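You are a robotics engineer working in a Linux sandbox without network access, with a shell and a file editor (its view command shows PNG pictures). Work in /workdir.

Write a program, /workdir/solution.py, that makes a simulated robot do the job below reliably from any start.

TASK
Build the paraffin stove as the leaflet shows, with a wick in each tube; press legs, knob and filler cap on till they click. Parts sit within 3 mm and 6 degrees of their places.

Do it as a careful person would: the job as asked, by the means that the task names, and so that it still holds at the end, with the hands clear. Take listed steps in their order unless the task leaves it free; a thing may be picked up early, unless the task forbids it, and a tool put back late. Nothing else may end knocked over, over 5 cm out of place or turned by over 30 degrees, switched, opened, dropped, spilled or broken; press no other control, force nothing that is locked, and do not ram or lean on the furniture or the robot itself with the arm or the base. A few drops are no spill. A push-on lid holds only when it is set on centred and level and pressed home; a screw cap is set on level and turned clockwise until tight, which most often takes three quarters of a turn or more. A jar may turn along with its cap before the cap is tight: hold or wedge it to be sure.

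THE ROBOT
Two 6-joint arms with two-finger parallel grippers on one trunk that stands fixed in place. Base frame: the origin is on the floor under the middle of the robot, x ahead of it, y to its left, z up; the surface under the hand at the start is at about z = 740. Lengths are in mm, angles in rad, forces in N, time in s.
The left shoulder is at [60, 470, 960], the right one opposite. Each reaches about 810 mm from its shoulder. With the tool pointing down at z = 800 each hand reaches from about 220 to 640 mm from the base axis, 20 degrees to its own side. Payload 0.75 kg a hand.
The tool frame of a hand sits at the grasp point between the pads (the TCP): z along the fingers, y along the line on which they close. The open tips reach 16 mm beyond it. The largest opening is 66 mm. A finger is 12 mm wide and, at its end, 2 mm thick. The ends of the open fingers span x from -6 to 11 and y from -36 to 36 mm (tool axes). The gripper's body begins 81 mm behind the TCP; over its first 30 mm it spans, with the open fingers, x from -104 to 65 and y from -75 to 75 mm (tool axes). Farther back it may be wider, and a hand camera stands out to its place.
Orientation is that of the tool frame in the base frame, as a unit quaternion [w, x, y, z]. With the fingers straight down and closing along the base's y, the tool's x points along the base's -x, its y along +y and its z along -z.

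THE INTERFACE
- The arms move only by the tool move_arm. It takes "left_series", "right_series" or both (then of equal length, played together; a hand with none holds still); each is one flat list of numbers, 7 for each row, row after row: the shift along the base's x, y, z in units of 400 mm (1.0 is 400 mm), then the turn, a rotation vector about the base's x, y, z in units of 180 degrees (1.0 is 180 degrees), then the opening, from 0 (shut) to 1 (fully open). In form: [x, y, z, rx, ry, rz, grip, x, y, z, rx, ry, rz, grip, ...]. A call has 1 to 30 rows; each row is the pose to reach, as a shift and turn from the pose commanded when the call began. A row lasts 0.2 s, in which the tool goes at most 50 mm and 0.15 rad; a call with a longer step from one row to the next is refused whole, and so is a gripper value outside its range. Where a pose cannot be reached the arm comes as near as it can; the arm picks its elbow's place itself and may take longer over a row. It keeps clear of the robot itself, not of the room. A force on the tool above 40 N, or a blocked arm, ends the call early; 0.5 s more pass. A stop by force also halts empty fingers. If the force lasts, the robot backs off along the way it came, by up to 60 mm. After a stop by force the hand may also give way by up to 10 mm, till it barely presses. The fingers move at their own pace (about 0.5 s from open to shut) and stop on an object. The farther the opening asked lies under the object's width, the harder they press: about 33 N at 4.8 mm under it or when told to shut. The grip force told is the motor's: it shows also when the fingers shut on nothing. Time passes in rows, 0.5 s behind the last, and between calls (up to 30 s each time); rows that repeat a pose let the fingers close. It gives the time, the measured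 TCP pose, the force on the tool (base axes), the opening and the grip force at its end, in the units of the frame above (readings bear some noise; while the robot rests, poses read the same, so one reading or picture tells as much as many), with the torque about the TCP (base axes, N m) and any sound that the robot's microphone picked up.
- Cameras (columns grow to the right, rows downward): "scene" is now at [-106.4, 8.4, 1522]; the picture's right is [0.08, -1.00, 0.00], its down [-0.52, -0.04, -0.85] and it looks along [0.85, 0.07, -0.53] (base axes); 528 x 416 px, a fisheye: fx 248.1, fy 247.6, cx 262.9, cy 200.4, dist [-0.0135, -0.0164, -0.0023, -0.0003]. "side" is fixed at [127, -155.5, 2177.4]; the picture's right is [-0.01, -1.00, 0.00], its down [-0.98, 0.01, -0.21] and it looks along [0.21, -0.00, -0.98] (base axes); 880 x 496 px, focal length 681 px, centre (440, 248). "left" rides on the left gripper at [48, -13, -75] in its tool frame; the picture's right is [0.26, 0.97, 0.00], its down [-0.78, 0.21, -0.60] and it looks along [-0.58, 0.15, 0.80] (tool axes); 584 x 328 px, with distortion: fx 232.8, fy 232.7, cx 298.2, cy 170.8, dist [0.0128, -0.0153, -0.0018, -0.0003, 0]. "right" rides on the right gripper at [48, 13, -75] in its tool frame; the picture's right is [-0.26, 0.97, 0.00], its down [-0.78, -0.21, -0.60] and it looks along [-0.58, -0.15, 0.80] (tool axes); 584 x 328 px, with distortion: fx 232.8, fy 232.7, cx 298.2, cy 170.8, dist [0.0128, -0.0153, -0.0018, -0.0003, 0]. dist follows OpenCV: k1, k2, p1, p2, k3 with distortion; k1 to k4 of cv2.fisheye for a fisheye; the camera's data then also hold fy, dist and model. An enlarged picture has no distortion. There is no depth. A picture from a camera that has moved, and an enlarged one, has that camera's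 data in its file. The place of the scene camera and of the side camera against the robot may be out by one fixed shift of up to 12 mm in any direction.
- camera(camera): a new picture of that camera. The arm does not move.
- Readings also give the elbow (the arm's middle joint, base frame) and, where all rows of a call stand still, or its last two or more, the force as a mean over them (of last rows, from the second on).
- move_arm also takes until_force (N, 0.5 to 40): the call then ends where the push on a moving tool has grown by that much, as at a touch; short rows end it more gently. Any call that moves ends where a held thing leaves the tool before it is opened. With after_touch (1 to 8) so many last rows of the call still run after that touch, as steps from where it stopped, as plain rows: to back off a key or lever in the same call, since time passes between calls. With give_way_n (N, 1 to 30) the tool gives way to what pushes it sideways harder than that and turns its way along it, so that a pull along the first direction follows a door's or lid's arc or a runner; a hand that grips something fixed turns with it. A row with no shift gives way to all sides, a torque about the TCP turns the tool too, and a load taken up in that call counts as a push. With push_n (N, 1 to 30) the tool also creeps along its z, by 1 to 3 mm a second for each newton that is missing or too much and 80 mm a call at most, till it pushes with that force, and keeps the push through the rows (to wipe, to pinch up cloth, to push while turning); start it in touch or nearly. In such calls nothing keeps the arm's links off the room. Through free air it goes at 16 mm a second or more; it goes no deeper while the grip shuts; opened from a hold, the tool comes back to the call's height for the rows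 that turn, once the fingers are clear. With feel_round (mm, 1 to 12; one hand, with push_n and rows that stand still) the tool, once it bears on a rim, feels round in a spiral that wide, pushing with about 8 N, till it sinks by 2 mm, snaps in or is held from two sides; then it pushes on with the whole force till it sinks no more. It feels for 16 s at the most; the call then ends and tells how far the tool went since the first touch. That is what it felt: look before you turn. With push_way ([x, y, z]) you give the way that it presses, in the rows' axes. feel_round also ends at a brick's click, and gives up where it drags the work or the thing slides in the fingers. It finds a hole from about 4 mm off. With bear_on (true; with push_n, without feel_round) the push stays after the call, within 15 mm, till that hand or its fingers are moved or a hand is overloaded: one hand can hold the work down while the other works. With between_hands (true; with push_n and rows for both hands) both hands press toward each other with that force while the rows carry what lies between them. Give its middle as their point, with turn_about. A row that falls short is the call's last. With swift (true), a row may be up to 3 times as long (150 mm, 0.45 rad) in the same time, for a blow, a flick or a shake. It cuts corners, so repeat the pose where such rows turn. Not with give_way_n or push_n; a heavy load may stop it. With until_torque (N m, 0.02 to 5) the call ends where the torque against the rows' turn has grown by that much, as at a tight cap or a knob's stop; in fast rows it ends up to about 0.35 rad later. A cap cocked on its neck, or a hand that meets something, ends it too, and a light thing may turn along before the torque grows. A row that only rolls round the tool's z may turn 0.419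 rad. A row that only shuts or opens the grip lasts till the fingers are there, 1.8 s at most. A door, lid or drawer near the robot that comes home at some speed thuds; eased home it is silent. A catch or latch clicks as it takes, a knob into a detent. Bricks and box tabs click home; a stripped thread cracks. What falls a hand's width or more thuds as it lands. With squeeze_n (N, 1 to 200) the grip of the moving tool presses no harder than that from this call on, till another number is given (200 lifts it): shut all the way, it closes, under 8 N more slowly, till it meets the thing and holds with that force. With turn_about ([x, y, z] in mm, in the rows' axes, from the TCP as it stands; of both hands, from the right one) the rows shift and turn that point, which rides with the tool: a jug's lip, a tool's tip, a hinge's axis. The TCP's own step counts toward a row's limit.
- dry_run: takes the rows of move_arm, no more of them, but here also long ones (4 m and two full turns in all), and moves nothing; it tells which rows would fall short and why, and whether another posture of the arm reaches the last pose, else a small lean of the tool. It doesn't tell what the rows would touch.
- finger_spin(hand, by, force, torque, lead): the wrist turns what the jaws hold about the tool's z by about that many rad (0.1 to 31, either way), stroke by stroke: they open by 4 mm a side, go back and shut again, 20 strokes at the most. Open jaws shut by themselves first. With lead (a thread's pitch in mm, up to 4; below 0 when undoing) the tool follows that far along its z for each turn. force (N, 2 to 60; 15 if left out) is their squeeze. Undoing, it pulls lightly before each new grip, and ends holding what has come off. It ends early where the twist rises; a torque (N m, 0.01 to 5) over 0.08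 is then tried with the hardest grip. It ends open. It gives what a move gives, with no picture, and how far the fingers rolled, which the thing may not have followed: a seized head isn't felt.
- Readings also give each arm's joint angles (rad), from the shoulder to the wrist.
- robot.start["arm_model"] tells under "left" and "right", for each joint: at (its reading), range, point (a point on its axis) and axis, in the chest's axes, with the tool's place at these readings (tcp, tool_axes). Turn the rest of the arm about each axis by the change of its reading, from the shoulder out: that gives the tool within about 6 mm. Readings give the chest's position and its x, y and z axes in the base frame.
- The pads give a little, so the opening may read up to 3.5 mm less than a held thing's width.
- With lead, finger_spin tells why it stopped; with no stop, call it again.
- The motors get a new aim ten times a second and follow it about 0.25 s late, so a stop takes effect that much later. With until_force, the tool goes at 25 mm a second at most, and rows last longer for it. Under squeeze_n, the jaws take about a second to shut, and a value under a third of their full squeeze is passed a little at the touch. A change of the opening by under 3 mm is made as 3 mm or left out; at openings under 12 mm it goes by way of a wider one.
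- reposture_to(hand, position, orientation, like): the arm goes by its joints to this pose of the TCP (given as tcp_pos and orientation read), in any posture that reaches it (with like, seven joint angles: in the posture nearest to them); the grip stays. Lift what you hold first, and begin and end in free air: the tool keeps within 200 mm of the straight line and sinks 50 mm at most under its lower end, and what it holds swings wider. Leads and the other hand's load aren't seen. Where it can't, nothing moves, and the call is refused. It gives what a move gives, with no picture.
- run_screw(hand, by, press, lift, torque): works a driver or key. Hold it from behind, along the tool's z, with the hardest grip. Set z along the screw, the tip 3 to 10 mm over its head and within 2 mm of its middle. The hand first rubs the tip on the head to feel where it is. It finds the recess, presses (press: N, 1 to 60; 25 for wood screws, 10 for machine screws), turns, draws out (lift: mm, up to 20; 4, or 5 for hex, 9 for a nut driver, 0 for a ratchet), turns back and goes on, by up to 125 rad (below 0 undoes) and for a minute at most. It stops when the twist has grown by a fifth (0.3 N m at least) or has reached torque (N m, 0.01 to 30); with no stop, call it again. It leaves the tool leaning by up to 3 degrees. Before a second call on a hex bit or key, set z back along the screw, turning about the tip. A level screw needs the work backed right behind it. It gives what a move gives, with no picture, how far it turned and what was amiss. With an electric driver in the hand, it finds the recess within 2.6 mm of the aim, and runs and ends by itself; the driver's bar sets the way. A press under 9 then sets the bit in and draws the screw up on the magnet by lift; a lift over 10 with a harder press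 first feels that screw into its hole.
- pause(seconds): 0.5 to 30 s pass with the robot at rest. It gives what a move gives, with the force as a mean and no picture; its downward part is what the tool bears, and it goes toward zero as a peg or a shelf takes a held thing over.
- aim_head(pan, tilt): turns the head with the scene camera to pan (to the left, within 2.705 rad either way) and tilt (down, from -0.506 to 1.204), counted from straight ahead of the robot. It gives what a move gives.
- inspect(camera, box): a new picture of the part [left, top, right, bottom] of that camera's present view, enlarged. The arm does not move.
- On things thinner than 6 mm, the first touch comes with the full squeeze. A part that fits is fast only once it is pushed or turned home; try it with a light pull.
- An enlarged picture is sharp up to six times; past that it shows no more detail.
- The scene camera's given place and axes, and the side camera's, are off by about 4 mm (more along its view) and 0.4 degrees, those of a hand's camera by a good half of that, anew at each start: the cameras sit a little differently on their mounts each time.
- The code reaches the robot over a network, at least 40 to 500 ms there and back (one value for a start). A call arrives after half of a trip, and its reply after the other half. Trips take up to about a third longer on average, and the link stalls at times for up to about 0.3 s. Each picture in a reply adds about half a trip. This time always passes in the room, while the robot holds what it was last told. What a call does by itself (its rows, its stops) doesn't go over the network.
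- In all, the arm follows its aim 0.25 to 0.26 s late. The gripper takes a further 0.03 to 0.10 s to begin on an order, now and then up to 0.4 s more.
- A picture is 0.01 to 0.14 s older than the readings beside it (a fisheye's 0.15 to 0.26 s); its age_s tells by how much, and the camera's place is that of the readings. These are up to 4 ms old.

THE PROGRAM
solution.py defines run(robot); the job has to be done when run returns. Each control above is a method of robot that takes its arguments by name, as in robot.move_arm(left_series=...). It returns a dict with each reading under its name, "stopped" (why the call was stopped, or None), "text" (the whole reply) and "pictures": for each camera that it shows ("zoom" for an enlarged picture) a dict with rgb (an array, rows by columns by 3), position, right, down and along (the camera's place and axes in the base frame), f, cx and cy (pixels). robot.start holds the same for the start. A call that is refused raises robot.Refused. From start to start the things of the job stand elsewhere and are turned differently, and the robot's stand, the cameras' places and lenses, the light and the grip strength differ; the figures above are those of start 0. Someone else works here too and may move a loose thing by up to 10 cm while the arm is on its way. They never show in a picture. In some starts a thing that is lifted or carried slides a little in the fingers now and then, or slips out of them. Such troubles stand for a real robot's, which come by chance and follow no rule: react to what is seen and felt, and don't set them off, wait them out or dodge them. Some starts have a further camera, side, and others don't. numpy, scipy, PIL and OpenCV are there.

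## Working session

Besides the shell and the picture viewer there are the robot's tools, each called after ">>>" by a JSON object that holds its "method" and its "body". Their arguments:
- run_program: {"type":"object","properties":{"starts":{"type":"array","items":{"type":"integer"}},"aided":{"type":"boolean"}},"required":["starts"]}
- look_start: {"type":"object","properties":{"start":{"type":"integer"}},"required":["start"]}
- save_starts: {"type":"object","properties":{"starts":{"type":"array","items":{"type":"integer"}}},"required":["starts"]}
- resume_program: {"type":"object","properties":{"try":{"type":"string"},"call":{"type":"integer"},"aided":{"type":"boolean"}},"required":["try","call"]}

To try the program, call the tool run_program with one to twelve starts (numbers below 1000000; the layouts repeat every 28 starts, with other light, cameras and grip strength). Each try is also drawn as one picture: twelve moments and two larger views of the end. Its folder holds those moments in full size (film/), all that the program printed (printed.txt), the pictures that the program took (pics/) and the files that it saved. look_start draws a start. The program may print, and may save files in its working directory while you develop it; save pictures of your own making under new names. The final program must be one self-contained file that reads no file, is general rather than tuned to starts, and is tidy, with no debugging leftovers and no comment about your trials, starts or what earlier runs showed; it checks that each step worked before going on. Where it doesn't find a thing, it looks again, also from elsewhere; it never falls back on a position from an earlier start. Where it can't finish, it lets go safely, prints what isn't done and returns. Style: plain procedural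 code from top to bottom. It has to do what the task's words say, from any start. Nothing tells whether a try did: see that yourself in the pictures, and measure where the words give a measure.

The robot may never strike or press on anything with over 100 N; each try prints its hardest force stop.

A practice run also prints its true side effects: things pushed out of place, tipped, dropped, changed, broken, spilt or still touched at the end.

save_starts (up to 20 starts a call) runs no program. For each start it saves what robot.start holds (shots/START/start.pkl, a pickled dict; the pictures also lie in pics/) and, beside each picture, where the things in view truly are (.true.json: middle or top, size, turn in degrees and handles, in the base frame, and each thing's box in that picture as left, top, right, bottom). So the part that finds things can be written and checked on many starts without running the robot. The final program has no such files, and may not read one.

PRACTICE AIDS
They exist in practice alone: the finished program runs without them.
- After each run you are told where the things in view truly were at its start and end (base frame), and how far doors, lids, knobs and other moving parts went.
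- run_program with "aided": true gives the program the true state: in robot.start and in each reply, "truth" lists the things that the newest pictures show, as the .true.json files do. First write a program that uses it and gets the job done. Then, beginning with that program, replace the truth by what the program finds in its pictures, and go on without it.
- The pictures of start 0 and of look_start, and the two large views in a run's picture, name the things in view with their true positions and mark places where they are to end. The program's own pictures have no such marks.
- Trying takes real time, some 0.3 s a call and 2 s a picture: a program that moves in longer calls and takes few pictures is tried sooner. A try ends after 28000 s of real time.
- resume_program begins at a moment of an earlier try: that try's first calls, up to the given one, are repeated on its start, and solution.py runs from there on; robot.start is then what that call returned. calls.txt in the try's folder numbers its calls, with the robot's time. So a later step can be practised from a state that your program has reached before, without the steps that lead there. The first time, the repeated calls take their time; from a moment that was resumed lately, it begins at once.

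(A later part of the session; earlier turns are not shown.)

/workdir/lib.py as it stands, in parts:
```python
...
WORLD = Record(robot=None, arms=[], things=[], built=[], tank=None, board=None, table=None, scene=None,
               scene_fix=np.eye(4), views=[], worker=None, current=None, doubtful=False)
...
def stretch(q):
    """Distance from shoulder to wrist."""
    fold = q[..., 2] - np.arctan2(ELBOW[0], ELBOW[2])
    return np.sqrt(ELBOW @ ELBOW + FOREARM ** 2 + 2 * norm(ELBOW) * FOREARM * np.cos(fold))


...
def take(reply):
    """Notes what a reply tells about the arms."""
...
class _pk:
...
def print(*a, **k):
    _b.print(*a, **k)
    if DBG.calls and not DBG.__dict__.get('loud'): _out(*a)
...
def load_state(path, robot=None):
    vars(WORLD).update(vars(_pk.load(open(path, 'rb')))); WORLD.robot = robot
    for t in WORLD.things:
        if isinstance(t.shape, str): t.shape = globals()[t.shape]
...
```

```bash
cd /workdir && cat > t42.py <<'EOF'
import sys,glob; from lib import *; import lib
d='runs/030_start46'
log,fits,truth=lib._pk.load(open(d+'/log.pkl','rb'))
load_state(glob.glob(d+'/s11_*.state')[0])
arm=WORLD.arms[1]
for c in range(436,452):
    n,kw,r=log[c-1]
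    if 'right_tcp_pos' in r: take(r); print(c,n,list(kw)[0],arm.q,round(float(stretch(arm.q))),r['right_tcp_pos'],r['right_wrist_force'],r.get('stopped'), 'reach' in r['text'])
G=lib._pk.load(open(d+'/glides.pkl','rb'))
for g in G[-8:]: print(g['call'],g['side'],g['by'],g['q0'],g['goal'],g['way'][:3],g['miss'][:3]); 
print(G[-8]['drag'])
EOF
python3 t42.py; tail -5 runs/030_start46/calls.txt | cut -c1-300; sed -n 444,450p runs/030_start46/calls.txt | cut -c1-200;  sed -n '/^\[435\]/,/^\[472\]/p' runs/030_start36/say.txt | cut -c1-150
```

```text
436 move_arm right_series [ 0.92  0.08  2.37 -1.07  0.98  2.29] 283 [349.5, -331.5, 887.3] [1.6, -0.5, -3.5] None False
438 reposture_to hand [ 0.88  0.21  1.66 -0.66  1.    1.34] 450 [440.1, -172.4, 994.5] [-9.7, -10.1, -4.0] None False
439 reposture_to hand [ 0.84  0.34  0.95 -0.26  1.01  0.41] 563 [485.0, -57.1, 1178.3] [-12.4, -14.5, -12.1] None False
440 reposture_to hand [ 0.79  0.7   0.7  -0.23  0.9   0.38] 587 [564.2, -7.9, 1076.3] [-18.0, -17.7, -9.1] None False
444 reposture_to hand [ 0.79  0.7   0.69 -0.23  0.9   0.38] 587 [565.0, -7.5, 1077.6] [-15.9, -14.4, -5.9] None False
445 reposture_to hand [ 0.72  0.38  1.05 -0.64  1.01  0.93] 552 [566.3, -156.9, 1143.0] [16.0, 13.7, 5.2] None False
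446 reposture_to hand [ 0.9   0.38  1.67 -0.94  1.02  1.74] 449 [466.5, -180.1, 943.1] [2.8, 2.7, 3.5] None False
447 move_arm right_series [ 0.9   0.56  1.74 -1.09  0.91  2.  ] 434 [465.2, -181.3, 846.3] [2.8, 3.3, -1.5] None False
448 move_arm right_series [ 0.9   0.58  1.75 -1.11  0.9   2.03] 432 [465.9, -185.1, 837.9] [-4.0, -6.6, 0.9] None False
449 move_arm right_series [ 0.9   0.58  1.75 -1.11  0.9   2.03] 432 [465.6, -185.2, 837.8] [0.0, 0.9, -1.4] None False
450 move_arm right_series [ 0.99  0.47  1.79 -1.02  0.98  1.99] 424 [425.9, -170.5, 872.5] [2.3, 3.9, -2.0] None False
451 reposture_to hand [ 0.55 -0.01  1.84 -0.51  1.09  1.  ] 412 [442.2, -338.8, 1009.3] [10.5, 6.6, 0.6] None False
423 right withdraw<release [ 0.99  0.83  1.09 -1.38  0.7  -1.41] [ 1.06  0.68  1.32 -1.44  0.76 -1.29] [-50.17 -12.47  18.76] [ 0.1  0.3 -0.8]
431 right go<pick_up [ 1.12  0.09  2.38 -0.95  1.08  2.38] [ 0.99  0.19  2.4  -1.11  0.96  2.46] [ 30.51 -16.82 -28.47] [-0.65  0.57  0.39]
433 right go<pick_up [ 1.    0.18  2.4  -1.1   0.96  2.47] [ 0.92  0.25  2.4  -1.2   0.91  2.51] [ 17.71 -11.02 -16.02] [1.69 0.58 1.01]
434 right go<pick_up [ 0.92  0.24  2.4  -1.2   0.91  2.52] [ 0.92  0.25  2.4  -1.2   0.91  2.51] [-1.69 -0.58 -1.01] [0.6  0.23 0.04]
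436 right withdraw<pick_up [ 0.92  0.25  2.4  -1.2   0.91  2.52] [ 0.92  0.08  2.37 -1.08  0.98  2.3 ] [ 0.  0. 50.] [ 1.14 -0.51 -0.16]
447 right go<set_down [ 0.9   0.38  1.67 -0.94  1.02  1.74] [ 0.9   0.56  1.74 -1.09  0.91  2.  ] [ -0.67  -1.2  -98.77] [-0.09  1.67  1.61]
448 right set_down<g [ 0.9   0.56  1.74 -1.09  0.91  2.  ] [ 0.9   0.59  1.74 -1.11  0.9   2.03] [  0.21  -1.7  -11.61] [ 0.46 -1.96  3.2 ]
450 right withdraw<release [ 0.9   0.58  1.75 -1.11  0.9   2.03] [ 0.99  0.47  1.79 -1.03  0.99  1.99] [-39.44  14.58  35.45] [ 0.04 -0.47 -0.66]
[[ -0.2    0.     4.88   0.  ]
 [ -2.59 -23.73   4.22  18.06]
 [ -4.81  -2.57   8.69   1.72]
 [ -0.04  -1.5    6.29   1.39]
 [ -0.47  -3.19   4.97   0.05]
 [  0.28   0.     7.64   0.  ]]
448 651.2 s move_arm
449 652.8 s move_arm
450 655.0 s move_arm
451 656.5 s reposture_to
452 658.1 s reposture_to
444 643.9 s reposture_to
445 645.7 s reposture_to
446 647.2 s reposture_to
447 649.4 s move_arm
448 651.2 s move_arm
449 652.8 s move_arm
450 655.0 s move_arm
[435] pick_up outer sleeve right -5.4 t50d h83 width 3.2 [2.5, -1.4, -3.2]
[436]   fit218 STOVE [436] sc 0.66 n 783 [-0.31 -0.29  0.  ] [-0.    0.    0.03]
[438] STOPPED reposture_to stopped (right hand): the held thing left the tool; the commanded pose is now the measured one
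trying again: the outer sleeve has slipped out of the fingers
[445]   fit219 BOARD [440, 441, 442, 443, 444, 445] sc 0.72 n 257 [ 0.15 -1.91 -0.01] [0.   0.   0.04]
[445]   fit220 OUTER [440] sc 0.89 n 211 [-1.29  0.57  4.11] [0.2  0.11 0.  ]
[445]   fit221 OUTER [440] sc 0.54 n 165 [ 0.9  -1.16  1.11] [-1.14  0.46 -2.34]
[445]   fit222 OUTER [444] sc -0.04 n 15 [-0.64  0.8  -0.47] [-0.09 -0.37  0.85]
[445]   fit223 OUTER [444] sc 0.18 n 62 [-0.07  0.87  0.04] [-6.64 16.15  0.01]
[445]   fit224 OUTER [440] sc 0.54 n 168 [13.61 -6.06  2.85] [-1.12  0.46 -2.44]
[445] search outer sleeve [ 394. -312.  796.] [ 0. -0.  1.]
[449]   fit225 OUTER [449] sc 0.80 n 255 [-1.08 -0.87  0.94] [-0.47  0.14  0.  ]
[449]   fit226 OUTER [449] sc 0.80 n 255 [-1.1  -0.84  1.94] [-0.44  0.16  0.  ]
[449]   fit227 OUTER [449] sc 0.80 n 255 [-1.09 -0.87  0.95] [-0.25  0.27 -0.  ]
[449]   fit228 OUTER [449] sc 0.80 n 254 [-1.09 -0.85  1.93] [-0.24  0.27 -0.  ]
[449]   fit229 OUTER [449] sc 0.34 n 141 [-1.47 12.25 10.07] [-0.    3.79 -5.93]
[449]   fit230 OUTER [449] sc 0.41 n 170 [ 4.67 28.66 -3.65] [  0.28  -2.75 -13.75]
[449]   fit231 OUTER [449] sc 0.33 n 133 [  0.49 -12.18   2.93] [-0.07  0.36 -1.09]
[449]   fit232 OUTER [449] sc 0.27 n 162 [ 2.37  2.01 -5.14] [ 3.   -9.68 14.2 ]
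[449]   fit233 OUTER [449] sc 0.31 n 159 [-0.28  7.78  1.13] [ 3.68 -8.69  2.87]
[449]   fit234 OUTER [449] sc 0.31 n 158 [-0.37  7.84  0.83] [ 4.51 -8.26 -2.6 ]
[449]   fit235 OUTER [449] sc 0.29 n 158 [-10.84   8.99  -4.64] [ 1.4  -2.05  0.34]
[449]   fit236 OUTER [449] sc 0.23 n 215 [-15.38   5.74   6.69] [-0.73  0.86  7.25]
[449]   fit237 OUTER [449] sc 0.21 n 218 [-18.14  10.59  -4.48] [-2.49  2.42 -2.43]
[449]   fit238 OUTER [449] sc 0.32 n 161 [ 0.69 -0.24 -1.34] [  6.35  -5.04 -15.41]
[449]   fit239 OUTER [449] sc 0.31 n 160 [ 1.64 -6.9   1.69] [  3.59  -2.3  -19.22]
[449]   fit240 OUTER [449] sc 0.33 n 222 [-4.47  4.16 -4.71] [ 5.85 -2.98  4.68]
[449]   fit241 OUTER [449] sc 0.35 n 209 [-5.48 -0.44 -0.76] [ 3.77 -1.47  2.21]
[449]   fit242 OUTER [449] sc 0.32 n 250 [-0.15  5.11 -0.24] [-17.6    4.89   2.88]
[449]   fit243 OUTER [449] sc 0.31 n 250 [-0.08  6.1  -2.03] [-16.2    2.79  -2.24]
[449]   fit244 OUTER [449] sc 0.34 n 203 [-3.8  -2.85  0.62] [ 2.72 -0.19 -2.64]
[449]   fit245 OUTER [449] sc 0.28 n 248 [-2.03  6.72 -0.08] [-19.08  -0.56  -9.67]
[449]   fit246 OUTER [449] sc 0.28 n 234 [-5.93  7.74 -4.05] [-12.92  -1.68  -6.  ]
[449]   fit247 OUTER [449] sc 0.27 n 206 [-4.4   4.39 -4.96] [ 7.56  1.76 -5.18]
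[449]   fit248 OUTER [449] sc 0.26 n 229 [-1.06  2.96 -3.41] [5.55 1.9  2.77]
[449]   fit249 OUTER [449] sc 0.27 n 226 [-0.93  2.54 -3.11] [ 6.04  2.76 -3.34]
[449]   fit250 OUTER [449] sc 0.37 n 244 [-10.25  11.66 -11.27] [-12.19  -7.13   5.09]
[449]   fit251 OUTER [449] sc 0.28 n 239 [ 3.25 -0.63  0.36] [0.72 0.53 1.77]
[449]   fit252 OUTER [449] sc 0.30 n 239 [ 4.15 -0.96  0.82] [ 1.8   1.61 -3.02]
[449]   fit253 OUTER [449] sc 0.28 n 238 [ 3.08 -0.92  0.04] [ 1.46  1.6  -6.9 ]
[449]   fit254 OUTER [449] sc 0.45 n 178 [ 6.56 17.8   1.68] [ 3.7   4.96 14.2 ]
[449]   fit255 OUTER [449] sc 0.45 n 177 [ 6.52 17.74  1.69] [3.22 5.35 8.44]
[449]   fit256 OUTER [449] sc 0.45 n 182 [ 5.88 18.1   2.22] [2.22 4.69 3.21]
[449]   fit257 OUTER [449] sc 0.45 n 175 [ 6.32 17.35  3.2 ] [ 2.    5.63 -2.48]
[449]   fit258 OUTER [449] sc 0.46 n 173 [ 7.32 18.12  2.61] [ 1.26  5.12 -7.19]
[449]   fit259 OUTER [449] sc 0.45 n 144 [ 5.74 18.61  3.05] [  0.79   5.52 -12.55]
[449]   fit260 OUTER [449] sc 0.27 n 190 [12.15 17.89  3.26] [ -0.27  -6.55 -15.63]
[449]   fit261 OUTER [449] sc 0.36 n 143 [ 1.26 15.08  7.6 ] [-0.    2.75 -7.06]
[449]   fit262 OUTER [449] sc 0.40 n 194 [ 8.   21.95  0.78] [  0.28  -2.77 -19.47]
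[449]   fit263 OUTER [449] sc 0.33 n 131 [  0.96 -11.55   1.77] [ 0.01 -0.03 -1.31]
[449]   fit264 OUTER [449] sc 0.27 n 161 [-1.42  4.7  -2.88] [ 1.15 -3.71 11.85]
[449]   fit265 OUTER [449] sc 0.30 n 163 [0.7  7.64 1.51] [ 3.69 -8.73  3.79]
[449]   fit266 OUTER [449] sc 0.30 n 163 [-0.9   0.31  0.3 ] [ 2.1  -3.84  4.49]
[449]   fit267 OUTER [449] sc 0.36 n 188 [-15.69  13.92  -5.12] [ 0.05 -0.08  1.55]
[449]   fit268 OUTER [449] sc 0.20 n 216 [-15.54   5.06   8.49] [-1.69  2.01  7.53]
[449]   fit269 OUTER [449] sc 0.33 n 156 [ 3.34 -8.18  2.2 ] [  2.43  -2.36 -10.4 ]
[449]   fit270 OUTER [449] sc 0.33 n 159 [ 3.28 -8.27  2.22] [  2.53  -2.   -16.18]
[449]   fit271 OUTER [449] sc 0.32 n 159 [ 3.45 -7.17  1.61] [  3.66  -2.35 -21.6 ]
[449]   fit272 OUTER [449] sc 0.34 n 214 [-4.54  3.7  -3.33] [ 4.99 -2.54  6.39]
[449]   fit273 OUTER [449] sc 0.34 n 222 [-3.64  6.86 -6.16] [ 7.15 -2.78  0.44]
[449]   fit274 OUTER [449] sc 0.36 n 209 [-5.02 -0.62  0.07] [ 2.5  -0.69 -1.9 ]
[449]   fit275 OUTER [449] sc 0.31 n 258 [ 1.46 12.25 -6.47] [-16.98   2.93  -2.31]
[449]   fit276 OUTER [449] sc 0.34 n 202 [-3.04 -2.53  1.49] [ 3.12 -0.22 -1.17]
[449]   fit277 OUTER [449] sc 0.34 n 202 [-2.96 -2.55  1.42] [ 3.17  0.09 -7.07]
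[449]   fit278 OUTER [449] sc 0.31 n 214 [ 1.68 -2.25  1.22] [ 1.52  0.2  -6.58]
[449]   fit279 OUTER [449] sc 0.31 n 209 [-1.17 -2.29 -0.3 ] [  2.22   0.52 -15.3 ]
[449]   fit280 OUTER [449] sc 0.26 n 229 [-1.67  4.   -3.59] [5.61 1.92 3.01]
[449]   fit281 OUTER [449] sc 0.27 n 227 [-1.57  3.78 -3.44] [ 5.77  2.64 -3.05]
[449]   fit282 OUTER [449] sc 0.29 n 238 [ 2.48 -1.73  1.56] [2.22 1.3  5.11]
[449]   fit283 OUTER [449] sc 0.43 n 250 [-14.35  19.03  11.28] [-14.94 -10.87   6.11]
[449]   fit284 OUTER [449] sc 0.29 n 229 [ 0.01  3.87 -4.57] [ 4.14  3.7  -3.83]
[449]   fit285 OUTER [449] sc 0.28 n 238 [ 1.79  0.34 -1.57] [ 1.65  1.8  -7.32]
[449]   fit286 OUTER [449] sc 0.44 n 177 [ 5.68 18.34  1.83] [ 3.63  4.86 14.42]
[449]   fit287 OUTER [449] sc 0.45 n 176 [ 5.62 18.26  1.93] [3.19 5.3  8.7 ]
[449]   fit288 OUTER [449] sc 0.46 n 175 [ 5.63 17.94  2.41] [2.61 5.52 2.86]
[449]   fit289 OUTER [449] sc 0.45 n 176 [ 5.1  17.63  2.91] [ 1.97  5.54 -2.22]
[449]   fit290 OUTER [449] sc 0.47 n 192 [ 5.03 18.16  2.51] [ 1.41  5.72 -8.53]
[449]   fit291 OUTER [449] sc 0.45 n 176 [ 4.19 20.83  1.5 ] [  0.83   5.86 -12.62]
[449]   fit292 OUTER [449] sc 0.24 n 206 [ 6.21 20.47  2.39] [ -0.41  -9.79 -19.87]
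[452]   fit293 OUTER [452] sc 0.85 n 269 [-0.01  0.05  0.14] [ 0.09 -0.09 -0.  ]
[452]   fit294 OUTER [452] sc 0.85 n 269 [-0.01  0.06 -0.85] [ 0.09 -0.06 -0.  ]
[452]   fit295 OUTER [452] sc 0.85 n 269 [-0.01  0.06 -0.86] [-0.15  0.2  -0.  ]
[452]   fit296 OUTER [452] sc 0.85 n 269 [-0.    0.05  0.15] [-0.17  0.19 -0.  ]
[452]   fit297 OUTER [452] sc 0.28 n 218 [-5.19  9.07 -7.59] [-0.    8.71  6.43]
[452]   fit298 OUTER [452] sc 0.36 n 157 [ 8.64  9.31 -4.25] [  1.89 -18.87   3.59]
[452]   fit299 OUTER [452] sc 0.20 n 220 [-5.35  2.54 -1.36] [-1.16  5.71  9.64]
[452]   fit300 OUTER [452] sc 0.38 n 194 [-3.65  3.09 -0.88] [ 0.07 -0.23  4.23]
[452]   fit301 OUTER [452] sc 0.26 n 218 [-6.01 -0.01  3.17] [-0.93  2.19  1.37]
[452]   fit302 OUTER [452] sc 0.36 n 187 [-1.6   3.23 -3.04] [ 1.07 -1.95 -5.26]
[452]   fit303 OUTER [452] sc 0.37 n 188 [-1.5   3.28 -3.04] [  1.38  -2.02 -10.77]
[452]   fit304 OUTER [452] sc 0.37 n 152 [ 2.21  1.76 -3.67] [ 5.51 -6.54 -5.67]
[452]   fit305 OUTER [452] sc 0.36 n 149 [ 1.3   1.2  -2.28] [  5.19  -5.04 -11.66]
[452]   fit306 OUTER [452] sc 0.36 n 146 [ 5.53 -0.16 -1.56] [ 7.01 -5.56 -4.07]
[452]   fit307 OUTER [452] sc 0.32 n 183 [ 1.69  5.74 -7.63] [  7.06  -4.53 -14.02]
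[452]   fit308 OUTER [452] sc 0.14 n 242 [-4.61 -7.71 -0.77] [-6.8   3.46 25.86]
[452]   fit309 OUTER [452] sc 0.41 n 217 [-3.01 -0.4  -1.41] [ 4.74 -1.84 20.28]
[452]   fit310 OUTER [452] sc 0.46 n 186 [ 2.02  0.06 -2.42] [ 7.71 -2.14 15.24]
[452]   fit311 OUTER [452] sc 0.47 n 185 [-2.48 -0.79  0.2 ] [ 7.72 -1.33  8.82]
[452]   fit312 OUTER [452] sc 0.46 n 186 [ 1.96  0.03 -2.34] [ 7.85 -0.56  3.87]
[452]   fit313 OUTER [452] sc 0.46 n 187 [ 1.93 -0.   -2.09] [ 7.87  0.23 -1.82]
[452]   fit314 OUTER [452] sc 0.48 n 185 [-2.28 -0.09 -1.04] [ 7.81  1.02 -7.52]
[452]   fit315 OUTER [452] sc 0.36 n 154 [ 1.23  0.78 -2.42] [5.85 1.36 2.34]
[452]   fit316 OUTER [452] sc 0.37 n 189 [ 3.8   1.14 -2.97] [2.54 0.87 5.19]
[452]   fit317 OUTER [452] sc 0.36 n 183 [ 4.05 -0.66 -0.37] [0.66 0.3  1.38]
[452]   fit318 OUTER [452] sc 0.32 n 154 [ 5.98  0.14 -1.1 ] [0.43 0.25 2.32]
[452]   fit319 OUTER [452] sc 0.36 n 157 [-0.25 13.67 -2.89] [14.75 10.73  6.92]
[452]   fit320 OUTER [452] sc 0.24 n 217 [ 9.17  3.98 -8.5 ] [-8.72 -7.79 -0.46]
[452]   fit321 OUTER [452] sc 0.40 n 152 [ 0.67 13.3  -3.72] [ 9.45 10.32  0.5 ]
[452]   fit322 OUTER [452] sc 0.41 n 151 [ 0.35 13.49 -2.76] [ 8.58 11.49 -3.36]
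[452]   fit323 OUTER [452] sc 0.31 n 208 [ 8.44  4.64 -4.52] [ -2.92  -4.86 -17.73]
[452]   fit324 OUTER [452] sc 0.35 n 144 [10.    9.44 -2.35] [-4.17 -8.83 10.43]
[452]   fit325 OUTER [452] sc 0.31 n 152 [11.53  9.98 -5.03] [ -4.74 -13.34   3.32]
[452]   fit326 OUTER [452] sc 0.37 n 146 [12.83  8.19  2.12] [ -3.84 -15.58  -0.84]
[452]   fit327 OUTER [452] sc 0.18 n 222 [-7.95 11.3  -4.76] [ 2.25 15.76  7.19]
[452]   fit328 OUTER [452] sc 0.37 n 149 [9.01 4.59 3.  ] [ -0.51 -12.26  -3.34]
[452]   fit329 OUTER [452] sc 0.31 n 216 [-5.34  9.42 -4.42] [-0.    9.12  4.09]
[452]   fit330 OUTER [452] sc 0.29 n 219 [-3.2   6.54 -5.85] [-0.52  5.16  7.93]
[452]   fit331 OUTER [452] sc 0.39 n 157 [ 4.68  7.78 -2.82] [  2.24 -11.07   2.89]
[452]   fit332 OUTER [452] sc 0.37 n 189 [-0.22  3.67 -3.65] [ 0.81 -2.6   6.35]
[452]   fit333 OUTER [452] sc 0.38 n 188 [-0.64  3.66 -2.74] [ 1.15 -2.71  1.54]
[452]   fit334 OUTER [452] sc 0.37 n 188 [-0.56  3.67 -3.  ] [ 1.21 -2.21 -5.06]
[452]   fit335 OUTER [452] sc 0.38 n 203 [-0.66  3.9  -3.03] [  1.38  -2.01 -10.59]
[452]   fit336 OUTER [452] sc 0.38 n 152 [ 4.16  3.1  -5.06] [ 6.33 -7.51 -6.83]
[452]   fit337 OUTER [452] sc 0.35 n 157 [ 3.15  2.55 -5.32] [  5.89  -5.72 -12.18]
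[452]   fit338 OUTER [452] sc 0.32 n 182 [ 4.52  1.02 -0.67] [  6.73  -5.34 -10.25]
[452]   fit339 OUTER [452] sc 0.33 n 182 [ 7.29  0.28 -1.61] [  8.01  -5.14 -10.93]
[452]   fit340 OUTER [452] sc 0.27 n 224 [-1.64 -2.12 -1.57] [-1.47  0.75 23.6 ]
[452]   fit341 OUTER [452] sc 0.43 n 208 [-2.08  1.32 -0.8 ] [ 7.16 -2.78 21.29]
[452]   fit342 OUTER [452] sc 0.47 n 189 [-2.78  0.73 -0.32] [ 7.93 -2.2  13.95]
[452]   fit343 OUTER [452] sc 0.45 n 214 [ 1.59 -0.08 -1.38] [ 6.12 -1.06  9.29]
[452]   fit344 OUTER [452] sc 0.48 n 186 [-2.29  0.79  0.01] [ 7.89 -0.56  3.84]
[452]   fit345 OUTER [452] sc 0.46 n 187 [ 2.03  1.   -2.04] [ 7.85  0.23 -1.84]
[452]   fit346 OUTER [452] sc 0.48 n 186 [-2.53  1.05 -0.01] [ 8.32  1.08 -7.95]
[452]   fit347 OUTER [452] sc 0.48 n 185 [-2.17  0.8  -0.2 ] [  7.76   1.81 -13.25]
[452]   fit348 OUTER [452] sc 0.37 n 212 [ 3.64  0.18 -0.41] [0.61 0.21 7.07]
[452]   fit349 OUTER [452] sc 0.36 n 184 [ 3.5  -1.47  1.77] [-0.12 -0.06  5.54]
[452]   fit350 OUTER [452] sc 0.37 n 184 [ 3.59 -1.35  1.69] [ 0.04  0.02 -1.13]
[452]   fit351 OUTER [452] sc 0.35 n 156 [ 1.27 11.81 -3.95] [10.52  7.66  2.9 ]
[452]   fit352 OUTER [452] sc 0.25 n 219 [ 8.44  3.23 -7.46] [-6.92 -6.19 -5.05]
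[452]   fit353 OUTER [452] sc 0.41 n 150 [-0.26 14.16 -2.49] [ 9.47 10.34  1.94]
[452]   fit354 OUTER [452] sc 0.31 n 214 [ 7.5   5.22 -2.39] [ -3.38  -4.52 -11.98]
[452]   fit355 OUTER [452] sc 0.30 n 213 [ 8.37  5.32 -5.11] [ -3.12  -5.18 -16.43]
[452]   fit356 OUTER [452] sc 0.37 n 147 [ 1.17 11.06  2.35] [ 1.8   3.81 10.77]
[452]   fit357 OUTER [452] sc 0.33 n 151 [10.14  9.93 -4.9 ] [ -4.41 -12.41   4.33]
[452]   fit358 OUTER [452] sc 0.38 n 167 [13.72  7.    8.44] [ -5.07 -20.59   0.77]
[452]   fit359 OUTER [452] sc 0.37 n 148 [8.37 4.64 2.81] [ -1.79 -12.55   2.52]
[452]   fit360 OUTER [452] sc 0.29 n 158 [ -1.04   5.68 -10.12] [0.06 1.32 1.74]
< truncated lines 186-211 >
...   -0.46 -4.53]
[455]   fit386 OUTER [455] sc 0.32 n 135 [12.18  3.07  4.86] [ 0.11  0.06 -6.95]
[455]   fit387 OUTER [455] sc 0.30 n 156 [10.95 15.38  1.25] [ 5.26  3.83 15.24]
[455]   fit388 OUTER [455] sc 0.32 n 174 [ 5.7  13.69  3.91] [-1.43 -1.28 20.05]
[455]   fit389 OUTER [455] sc 0.36 n 152 [ 4.57 12.5   5.85] [-0.55 -0.6  11.81]
[455]   fit390 OUTER [455] sc 0.42 n 172 [ 2.43 12.03  5.55] [-0.16 -0.22  8.11]
[455]   fit391 OUTER [455] sc 0.41 n 171 [ 2.74 12.36  6.65] [-0.02 -0.04  2.18]
[455]   fit392 OUTER [455] sc 0.42 n 171 [ 2.18 11.67  6.45] [-0.15 -0.32 -3.27]
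[455]   fit393 OUTER [455] sc 0.42 n 171 [ 2.17 11.68  6.44] [-0.12 -0.35 -8.98]
[455]   fit394 OUTER [455] sc 0.42 n 172 [ 2.32 12.03  5.77] [ -0.1   -0.4  -14.65]
[455]   fit395 OUTER [455] sc 0.41 n 171 [ 2.05 11.28  7.47] [ -0.02  -0.16 -20.61]
[455]   fit396 OUTER [455] sc 0.32 n 213 [-2.04  6.02 -5.76] [-0.11 -2.68 21.02]
[455]   fit397 OUTER [455] sc 0.35 n 245 [12.14 -4.1  12.85] [ 0.   14.13  0.06]
[455]   fit398 OUTER [455] sc 0.38 n 256 [19.   -2.26  5.79] [-2.59 25.85  0.71]
[455]   fit399 OUTER [455] sc 0.41 n 264 [9.7  3.36 7.9 ] [-5.57 27.45  7.02]
[455]   fit400 OUTER [455] sc 0.40 n 252 [10.92  3.79  5.91] [-8.77 28.35  1.61]
[455]   fit401 OUTER [455] sc 0.42 n 247 [12.72  4.5   6.34] [-11.32  26.78  -3.3 ]
[455]   fit402 OUTER [455] sc 0.39 n 262 [ 3.44  1.23 11.65] [-13.64  24.98  -9.13]
[455]   fit403 OUTER [455] sc 0.21 n 256 [1.85 7.45 0.14] [-10.68  15.62   3.22]
[455]   fit404 OUTER [455] sc 0.22 n 254 [ 0.73  9.89 -1.67] [-10.91  12.95   5.86]
[455]   fit405 OUTER [455] sc 0.34 n 233 [ 0.77  2.59 -5.04] [ 2.71 -2.63 15.36]
[455]   fit406 OUTER [455] sc 0.33 n 252 [ 3.23  7.   -3.14] [-7.37  5.85  9.38]
[455]   fit407 OUTER [455] sc 0.35 n 252 [ 1.21  3.36 -2.1 ] [-6.74  4.32  3.58]
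[455]   fit408 OUTER [455] sc 0.35 n 252 [ 1.32  3.58 -2.03] [-7.12  3.62 -2.  ]
[455]   fit409 OUTER [455] sc 0.36 n 252 [ 1.54  3.92 -1.69] [-8.75  3.4  -7.63]
[455]   fit410 OUTER [455] sc 0.36 n 253 [ 1.47  3.82 -1.66] [ -8.66   2.4  -13.22]
[455]   fit411 OUTER [455] sc 0.33 n 158 [13.08 -7.42  4.88] [14.09 -2.43  9.48]
[455]   fit412 OUTER [455] sc 0.37 n 165 [-13.5   -6.19   1.52] [12.18 -0.86  5.29]
[455]   fit413 OUTER [455] sc 0.35 n 166 [-14.46  -4.69  -0.93] [13.84  0.4  -2.57]
[455]   fit414 OUTER [455] sc 0.34 n 170 [-3.71 -4.34  0.14] [ 0.06  0.01 11.23]
[455]   fit415 OUTER [455] sc 0.36 n 168 [-5.15 -4.83 -0.09] [-0.13 -0.03  5.7 ]
[455]   fit416 OUTER [455] sc 0.36 n 168 [-5.08 -4.74 -0.08] [-0.04 -0.01 -0.26]
[455]   fit417 OUTER [455] sc 0.31 n 136 [12.88  6.02  3.98] [-0.34 -0.15  1.06]
[455]   fit418 OUTER [455] sc 0.30 n 134 [16.76  5.44  2.2 ] [-3.87 -2.26 -1.29]
[455]   fit419 OUTER [455] sc 0.33 n 141 [ 9.86 16.03  0.91] [-0.9  -0.65 14.64]
[455]   fit420 OUTER [455] sc 0.37 n 140 [ 4.4  13.66  4.24] [-0.9  -0.81 17.32]
[455]   fit421 OUTER [455] sc 0.37 n 140 [ 4.42 13.65  4.21] [-0.83 -0.91 11.51]
[455]   fit422 OUTER [455] sc 0.42 n 172 [ 1.47 12.44  5.85] [-0.18 -0.24  8.14]
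[455]   fit423 OUTER [455] sc 0.40 n 171 [ 0.96 11.69  7.61] [-0.21 -0.36  2.55]
[455]   fit424 OUTER [455] sc 0.42 n 171 [ 1.56 12.4   6.76] [-0.06 -0.14 -3.47]
[455]   fit425 OUTER [455] sc 0.41 n 171 [ 1.09 11.97  7.24] [-0.14 -0.4  -8.9 ]
[455]   fit426 OUTER [455] sc 0.42 n 173 [ 1.7  13.01  5.05] [ -0.1   -0.4  -14.66]
[455]   fit427 OUTER [455] sc 0.41 n 172 [ 2.11 13.23  6.58] [  0.01   0.04 -20.82]
[455]   fit428 OUTER [455] sc 0.39 n 260 [ 7.98 -4.35 11.06] [ 1.16 27.86 10.38]
trying again: the outer sleeve cannot be gripped where it is
[459]   fit429 OUTER [459] sc 0.88 n 249 [ 0.05  1.12 -0.72] [-0.    0.05 -0.  ]
[459]   fit430 OUTER [459] sc 0.87 n 250 [ 0.05  1.12 -1.69] [-0.    0.04 -0.  ]
[459]   fit431 OUTER [459] sc 0.87 n 250 [ 0.05  1.12 -1.69] [-0.13 -0.04  0.  ]
[459]   fit432 OUTER [459] sc 0.88 n 249 [ 0.05  1.12 -0.71] [-0.15 -0.03  0.  ]
[459]   fit433 OUTER [459] sc 0.34 n 207 [-0.02  1.39 -3.83] [-0.   -1.22 21.33]
[459]   fit434 OUTER [459] sc 0.37 n 199 [-2.49  0.38 -2.18] [ 0.36 -3.56 15.46]
[459]   fit435 OUTER [459] sc 0.25 n 200 [11.7  -1.84  7.54] [-5.05 24.9  -2.65]
[459]   fit436 OUTER [459] sc 0.44 n 276 [9.32 4.98 6.63] [-7.76 25.08  3.9 ]
[459]   fit437 OUTER [459] sc 0.45 n 259 [9.41 5.06 5.6 ] [-11.    26.03  -1.1 ]
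[459]   fit438 OUTER [459] sc 0.43 n 252 [17.46  6.18  7.16] [-10.01  18.33  -7.84]
[459]   fit439 OUTER [459] sc 0.43 n 250 [13.7   6.65  6.84] [-15.57  22.75 -12.28]
[459]   fit440 OUTER [459] sc 0.41 n 250 [17.65  6.05  7.16] [-12.22  14.51 -15.42]
[459]   fit441 OUTER [459] sc 0.40 n 189 [ 7.04 -5.46  6.29] [ 0.   -0.   26.36]
[459]   fit442 OUTER [459] sc 0.40 n 190 [ 6.57 -5.31  6.72] [-0.01  0.   20.64]
[459]   fit443 OUTER [459] sc 0.40 n 190 [ 6.59 -5.32  6.7 ] [-0.02  0.01 14.92]
[459]   fit444 OUTER [459] sc 0.39 n 191 [ 6.06 -5.    5.13] [-0.13  0.06  9.25]
[459]   fit445 OUTER [459] sc 0.40 n 190 [ 5.66 -4.98  7.39] [-0.02  0.01  3.47]
[459]   fit446 OUTER [459] sc 0.40 n 188 [ 4.96 -4.76  7.7 ] [ 0.01 -0.   -2.31]
[459]   fit447 OUTER [459] sc 0.40 n 201 [16.6  -9.82  0.39] [-0.47  0.08 -9.54]
[459]   fit448 OUTER [459] sc 0.32 n 158 [ 9.27 -2.16  5.73] [ 1.82 -0.13 -9.34]
[459]   fit449 OUTER [459] sc 0.32 n 161 [9.87 1.16 6.74] [-7.19 -0.21 14.05]
[459]   fit450 OUTER [459] sc 0.33 n 158 [13.14  3.32  4.43] [-6.2  -0.81  9.4 ]
[459]   fit451 OUTER [459] sc 0.33 n 161 [11.89  2.36  5.25] [-6.2  -1.45  2.99]
[459]   fit452 OUTER [459] sc 0.35 n 191 [6.67 7.14 6.91] [-0.43 -0.15  3.25]
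[459]   fit453 OUTER [459] sc 0.34 n 190 [6.44 7.14 6.85] [-0.74 -0.34 -1.83]
[459]   fit454 OUTER [459] sc 0.35 n 191 [6.72 7.12 6.87] [-0.69 -0.4  -7.75]
[459]   fit455 OUTER [459] sc 0.34 n 191 [7.76 7.67 5.6 ] [ -0.71  -0.52 -13.27]
[459]   fit456 OUTER [459] sc 0.37 n 201 [6.78 7.1  6.8 ] [ -0.76  -0.68 -18.87]
[459]   fit457 OUTER [459] sc 0.31 n 193 [-0.82  3.63 -2.67] [ -1.03  -1.12 -24.22]
[459]   fit458 OUTER [459] sc 0.35 n 241 [-0.79  1.28 -2.99] [-2.25 -3.02 19.15]
[459]   fit459 OUTER [459] sc 0.35 n 240 [-1.7   1.58 -2.35] [-1.79 -2.97 13.21]
[459]   fit460 OUTER [459] sc 0.35 n 240 [-1.46  1.49 -2.52] [-1.43 -3.04  7.58]
[459]   fit461 OUTER [459] sc 0.35 n 240 [-1.64  1.57 -2.33] [-1.21 -3.4   1.83]
[459]   fit462 OUTER [459] sc 0.35 n 240 [-1.25  1.4  -2.7 ] [-0.84 -3.42 -3.71]
[459]   fit463 OUTER [459] sc 0.35 n 240 [-1.25  1.41 -2.57] [-0.46 -3.26 -9.49]
[459]   fit464 OUTER [459] sc 0.34 n 238 [-2.75  1.96 -2.03] [ -0.12  -2.9  -15.54]
[459]   fit465 OUTER [459] sc 0.35 n 207 [ 0.75  1.72 -3.67] [-0.   -0.43 21.29]
[459]   fit466 OUTER [459] sc 0.34 n 237 [ 7.61  4.39 -8.43] [ 0.44 -4.34 15.6 ]
[459]   fit467 OUTER [459] sc 0.41 n 267 [10.67  5.54  8.19] [-4.52 22.29  9.67]
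[459]   fit468 OUTER [459] sc 0.42 n 252 [16.32  7.86  7.91] [-6.27 20.25  3.56]
[459]   fit469 OUTER [459] sc 0.34 n 237 [ 9.23  4.98 -9.69] [ 2.61 -6.17 -1.68]
[459]   fit470 OUTER [459] sc 0.44 n 263 [13.21  6.43  7.32] [-11.52  21.08  -7.11]
[459]   fit471 OUTER [459] sc 0.40 n 253 [16.9   6.89  8.27] [-12.04  17.6  -15.26]
[459]   fit472 OUTER [459] sc 0.36 n 199 [-1.35  0.52 -1.58] [  2.07  -2.46 -17.44]
[459]   fit473 OUTER [459] sc 0.40 n 189 [ 7.37 -4.52  6.28] [ 0.01 -0.01 26.36]
[459]   fit474 OUTER [459] sc 0.38 n 188 [-8.92  0.84 -1.83] [ 0.15 -0.12 20.4 ]
[459]   fit475 OUTER [459] sc 0.40 n 189 [ 5.64 -3.95  7.53] [ 0.   -0.   14.88]
[459]   fit476 OUTER [459] sc 0.40 n 190 [ 6.71 -4.31  6.88] [-0.02  0.01  9.19]
[459]   fit477 OUTER [459] sc 0.40 n 189 [ 5.64 -3.93  7.55] [-0.01  0.    3.42]
[459]   fit478 OUTER [459] sc 0.40 n 188 [ 5.66 -3.92  7.59] [-0.07  0.02 -2.22]
[459]   fit479 OUTER [459] sc 0.44 n 187 [20.17 -8.41 -1.05] [-0.35  0.06 -7.79]
[459]   fit480 OUTER [459] sc 0.44 n 179 [19.86 -8.47  1.25] [ -0.01   0.   -13.71]
[459]   fit481 OUTER [459] sc 0.33 n 160 [9.45 3.65 6.14] [-5.53 -0.16 15.62]
[459]   fit482 OUTER [459] sc 0.32 n 160 [9.56 3.01 6.27] [-5.98 -0.78  9.25]
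[459]   fit483 OUTER [459] sc 0.32 n 162 [10.45  2.41  5.97] [-6.72 -1.57  2.51]
[459]   fit484 OUTER [459] sc 0.32 n 160 [7.75 4.6  7.01] [-5.24 -1.79  0.6 ]
[459]   fit485 OUTER [459] sc 0.35 n 193 [6.23 8.1  6.87] [-0.47 -0.22 -2.3 ]
[459]   fit486 OUTER [459] sc 0.34 n 191 [6.51 8.39 6.44] [-0.49 -0.29 -7.84]
[459]   fit487 OUTER [459] sc 0.35 n 191 [6.31 8.1  6.8 ] [ -0.33  -0.24 -13.97]
[459]   fit488 OUTER [459] sc 0.34 n 189 [5.77 7.94 6.92] [ -0.5   -0.45 -19.19]
[459]   fit489 OUTER [459] sc 0.33 n 190 [5.75 8.06 8.14] [ -0.59  -0.64 -24.85]
[459]   fit490 OUTER [459] sc 0.35 n 241 [-1.88  1.62 -2.83] [-2.25 -3.01 19.16]
[459]   fit491 OUTER [459] sc 0.34 n 242 [-2.59  1.86 -2.16] [-1.67 -2.77 13.35]
[459]   fit492 OUTER [459] sc 0.35 n 242 [-2.75  1.94 -2.38] [-1.5  -3.17  7.38]
[459]   fit493 OUTER [459] sc 0.35 n 242 [-2.38  1.8  -2.43] [-1.18 -3.33  1.95]
[459]   fit494 OUTER [459] sc 0.41 n 278 [ 7.69 -1.41  8.61] [ 6.1  24.75 -3.77]
[459]   fit495 OUTER [459] sc 0.35 n 243 [-2.78  1.97 -2.3 ] [-0.49 -3.46 -9.84]
[459]   fit496 OUTER [459] sc 0.35 n 240 [-2.09  1.71 -2.94] [ -0.15  -3.67 -15.25]
trying again: the outer sleeve cannot be gripped where it is
[463]   fit497 OUTER [463] sc 0.83 n 210 [ 1.48 -0.64  0.42] [ 0.13 -0.82  0.  ]
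[463]   fit498 OUTER [463] sc 0.84 n 210 [ 1.46 -0.63 -0.58] [ 0.13 -0.79  0.  ]
[463]   fit499 OUTER [463] sc 0.83 n 210 [ 1.49 -0.59 -0.59] [ 0.08 -0.86 -0.  ]
[463]   fit500 OUTER [463] sc 0.83 n 210 [ 1.48 -0.64  0.42] [-0.03 -0.86 -0.  ]
[463]   fit501 OUTER [463] sc 0.28 n 143 [-10.78   3.78  -4.7 ] [0.   2.42 7.32]
[463]   fit502 OUTER [463] sc 0.36 n 150 [ 2.   -3.03 -3.97] [ 0.57 -5.67 -1.11]
[463]   fit503 OUTER [463] sc 0.46 n 145 [-7.12  6.99  3.01] [-1.4   6.93  7.66]
[463]   fit504 OUTER [463] sc 0.45 n 143 [-7.09  6.78  2.73] [-1.25  4.06  2.45]
[463]   fit505 OUTER [463] sc 0.44 n 145 [-7.45  6.49  1.82] [-3.34  7.89 -3.19]
[463]   fit506 OUTER [463] sc 0.40 n 154 [-9.32 -0.87 -0.65] [-5.43  9.94  2.01]
[463]   fit507 OUTER [463] sc 0.35 n 200 [-7.28 -0.59 -4.01] [-9.16 13.39  3.46]
[463]   fit508 OUTER [463] sc 0.36 n 209 [-6.91 -1.37 -4.23] [-10.59  12.58   4.6 ]
[463]   fit509 OUTER [463] sc 0.38 n 154 [-7.12 -2.4  -4.36] [-7.68  7.46  4.35]
[463]   fit510 OUTER [463] sc 0.39 n 152 [-7.06 -2.23 -4.41] [-7.86  6.23 -1.8 ]
[463]   fit511 OUTER [463] sc 0.35 n 208 [-6.45 -1.78 -4.21] [-12.56   8.06  -4.82]
[463]   fit512 OUTER [463] sc 0.34 n 139 [-4.39 -7.29  3.48] [-9.24  4.7   2.63]
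[463]   fit513 OUTER [463] sc 0.34 n 136 [-4.22 -7.18  2.97] [-11.34   4.41  -1.22]
[463]   fit514 OUTER [463] sc 0.34 n 148 [-3.67 -3.05 -8.79] [ 1.41 -0.39  5.44]
[463]   fit515 OUTER [463] sc 0.37 n 138 [-2.58 -5.65 -2.1 ] [-5.41  0.93 -2.86]
[463]   fit516 OUTER [463] sc 0.36 n 152 [ -4.63  -2.81 -11.67] [ 0.85 -0.06  2.34]
[463]   fit517 OUTER [463] sc 0.44 n 142 [ 5.3   2.58 -7.01] [ 2.3   0.07 10.1 ]
[463]   fit518 OUTER [463] sc 0.42 n 144 [ 6.07  1.58 -4.71] [2.46 0.32 4.02]
[463]   fit519 OUTER [463] sc 0.43 n 142 [-4.15 10.13  1.47] [19.41  4.53  0.79]
[463]   fit520 OUTER [463] sc 0.42 n 150 [-4.62  8.87 -1.52] [16.17  5.52 -0.3 ]
[463]   fit521 OUTER [463] sc 0.31 n 182 [  0.22  -4.11 -11.8 ] [-5.88 -2.69 -0.02]
[463]   fit522 OUTER [463] sc 0.32 n 216 [ 2.66 -4.64 -5.91] [-10.98  -6.42  -4.52]
[463]   fit523 OUTER [463] sc 0.40 n 152 [ 3.09 -6.03 -2.32] [-5.   -3.64 -4.14]
[463]   fit524 OUTER [463] sc 0.29 n 197 [ 5.83 -2.84 -8.96] [-5.99 -5.35 -3.81]
[463]   fit525 OUTER [463] sc 0.35 n 154 [-7.12  3.72 -4.75] [10.32 11.26 -7.87]
[463]   fit526 OUTER [463] sc 0.41 n 156 [-3.67 -4.27 -1.78] [ 0.33  0.45 -5.11]
[463]   fit527 OUTER [463] sc 0.29 n 184 [-8.49  6.5  -4.14] [11.06 18.39  0.14]
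[463]   fit528 OUTER [463] sc 0.42 n 156 [-6.18  0.91 -3.31] [ 4.58  9.7  -6.7 ]
[463]   fit529 OUTER [463] sc 0.31 n 208 [-13.55   5.17  -2.91] [ 9.78 27.52 -4.56]
[463]   fit530 OUTER [463] sc 0.33 n 147 [ 5.49 -1.85  0.94] [-1.24 -5.05  1.86]
[463]   fit531 OUTER [463] sc 0.42 n 134 [-2.88 -7.27 -2.91] [ 0.73  5.09 -4.65]
[463]   fit532 OUTER [463] sc 0.34 n 151 [-0.53 -3.8  -9.34] [0.07 1.69 6.83]
[463]   fit533 OUTER [463] sc 0.35 n 177 [-6.99  3.89 -7.56] [-0.   18.52  4.31]
[463]   fit534 OUTER [463] sc 0.39 n 147 [-8.15  6.97  0.66] [-1.05 10.46 12.34]
[463]   fit535 OUTER [463] sc 0.46 n 146 [-8.16  6.59  4.85] [-1.66  8.18  8.03]
[463]   fit536 OUTER [463] sc 0.46 n 145 [-6.2   7.33  2.14] [-2.24  7.24  2.31]
[463]   fit537 OUTER [463] sc 0.45 n 144 [-3.33  8.39  3.99] [ 0.23 -0.54 -3.73]
[463]   fit538 OUTER [463] sc 0.36 n 154 [-8.8   0.05 -3.65] [-5.52 10.11  0.53]
[463]   fit539 OUTER [463] sc 0.36 n 154 [-8.07 -1.5  -2.83] [-5.31  7.76  6.92]
[463]   fit540 OUTER [463] sc 0.37 n 154 [-8.09 -1.66 -2.46] [-6.43  7.63  0.51]
[463]   fit541 OUTER [463] sc 0.34 n 213 [-6.24 -1.16 -4.77] [-10.89  10.58   6.44]
[463]   fit542 OUTER [463] sc 0.35 n 215 [-5.85 -1.1  -4.15] [-11.84   9.4    0.91]
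[463]   fit543 OUTER [463] sc 0.37 n 154 [-5.55 -0.9  -6.7 ] [-8.21  5.27 -3.13]
[463]   fit544 OUTER [463] sc 0.34 n 194 [-4.69 -5.11  0.32] [-13.42   6.83   5.81]
[463]   fit545 OUTER [463] sc 0.33 n 142 [-5.2  -2.66 -1.15] [-6.4   2.49 -1.26]
[463]   fit546 OUTER [463] sc 0.36 n 137 [-2.95 -5.96 -2.1 ] [-7.45  2.07  1.18]
[463]   fit547 OUTER [463] sc 0.36 n 139 [-2.68 -5.26 -0.67] [-7.26  1.25 -2.05]
[463]   fit548 OUTER [463] sc 0.33 n 143 [-5.89 -0.82 -3.5 ] [-1.64  0.12 -2.61]
[463]   fit549 OUTER [463] sc 0.41 n 143 [ 8.3   0.76 -1.53] [0.33 0.01 8.63]
[463]   fit550 OUTER [463] sc 0.40 n 144 [ 2.91 -0.69 -2.24] [-1.83 -0.24  4.26]
[463]   fit551 OUTER [463] sc 0.36 n 149 [ 2.67 -3.4  -2.41] [-2.47 -0.58  1.67]
[463]   fit552 OUTER [463] sc 0.28 n 214 [ -0.54  -5.44 -10.32] [-10.96  -3.74   1.34]
[463]   fit553 OUTER [463] sc 0.40 n 150 [-5.45  9.27 -4.47] [13.44  6.15 -4.66]
[463]   fit554 OUTER [463] sc 0.32 n 218 [ 1.65 -3.81 -7.49] [-11.14  -6.52  -1.72]
[463]   fit555 OUTER [463] sc 0.38 n 182 [ 3.99 -4.44 -0.56] [-5.76 -4.2  -1.26]
[463]   fit556 OUTER [463] sc 0.29 n 188 [ 3.46 -1.99 -8.71] [-4.23 -3.78 -0.19]
[463]   fit557 OUTER [463] sc 0.39 n 156 [ 3.09  8.53 -7.07] [ 2.54  2.77 -2.49]
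[463]   fit558 OUTER [463] sc 0.40 n 156 [-3.07 -3.86 -0.31] [ 0.52  0.69 -4.68]
[463]   fit559 OUTER [463] sc 0.32 n 216 [ 2.75 -1.53 -4.79] [-5.77 -9.6  -2.71]
[463]   fit560 OUTER [463] sc 0.29 n 214 [ 2.09 -0.29 -7.76] [-4.37 -9.23 -8.15]
[463]   fit561 OUTER [463] sc 0.40 n 142 [-4.4  -4.64 -3.3 ] [1.37 3.85 0.28]
[463]   fit562 OUTER [463] sc 0.39 n 138 [-2.89 -4.98 -1.74] [ 0.61  2.48 -4.67]
[463]   fit563 OUTER [463] sc 0.41 n 134 [-3.19 -6.98 -2.93] [ 0.64  4.51 -1.47]
[463]   fit564 OUTER [463] sc 0.34 n 150 [ -1.91  -3.64 -10.99] [0.01 0.22 6.19]
trying again: the outer sleeve cannot be gripped where it is
[467]   fit565 OUTER [467] sc 0.83 n 194 [-0.74  2.05 -1.45] [0.59 0.86 0.01]
[469]   fit566 OUTER [467, 469] sc 0.82 n 363 [ 0.18 -0.28  0.45] [-0.58 -0.1  -0.  ]
[472] pick_up outer sleeve right -2.7 t50d h83 width 3.3 [-2.1, -2.7, -1.7]
```

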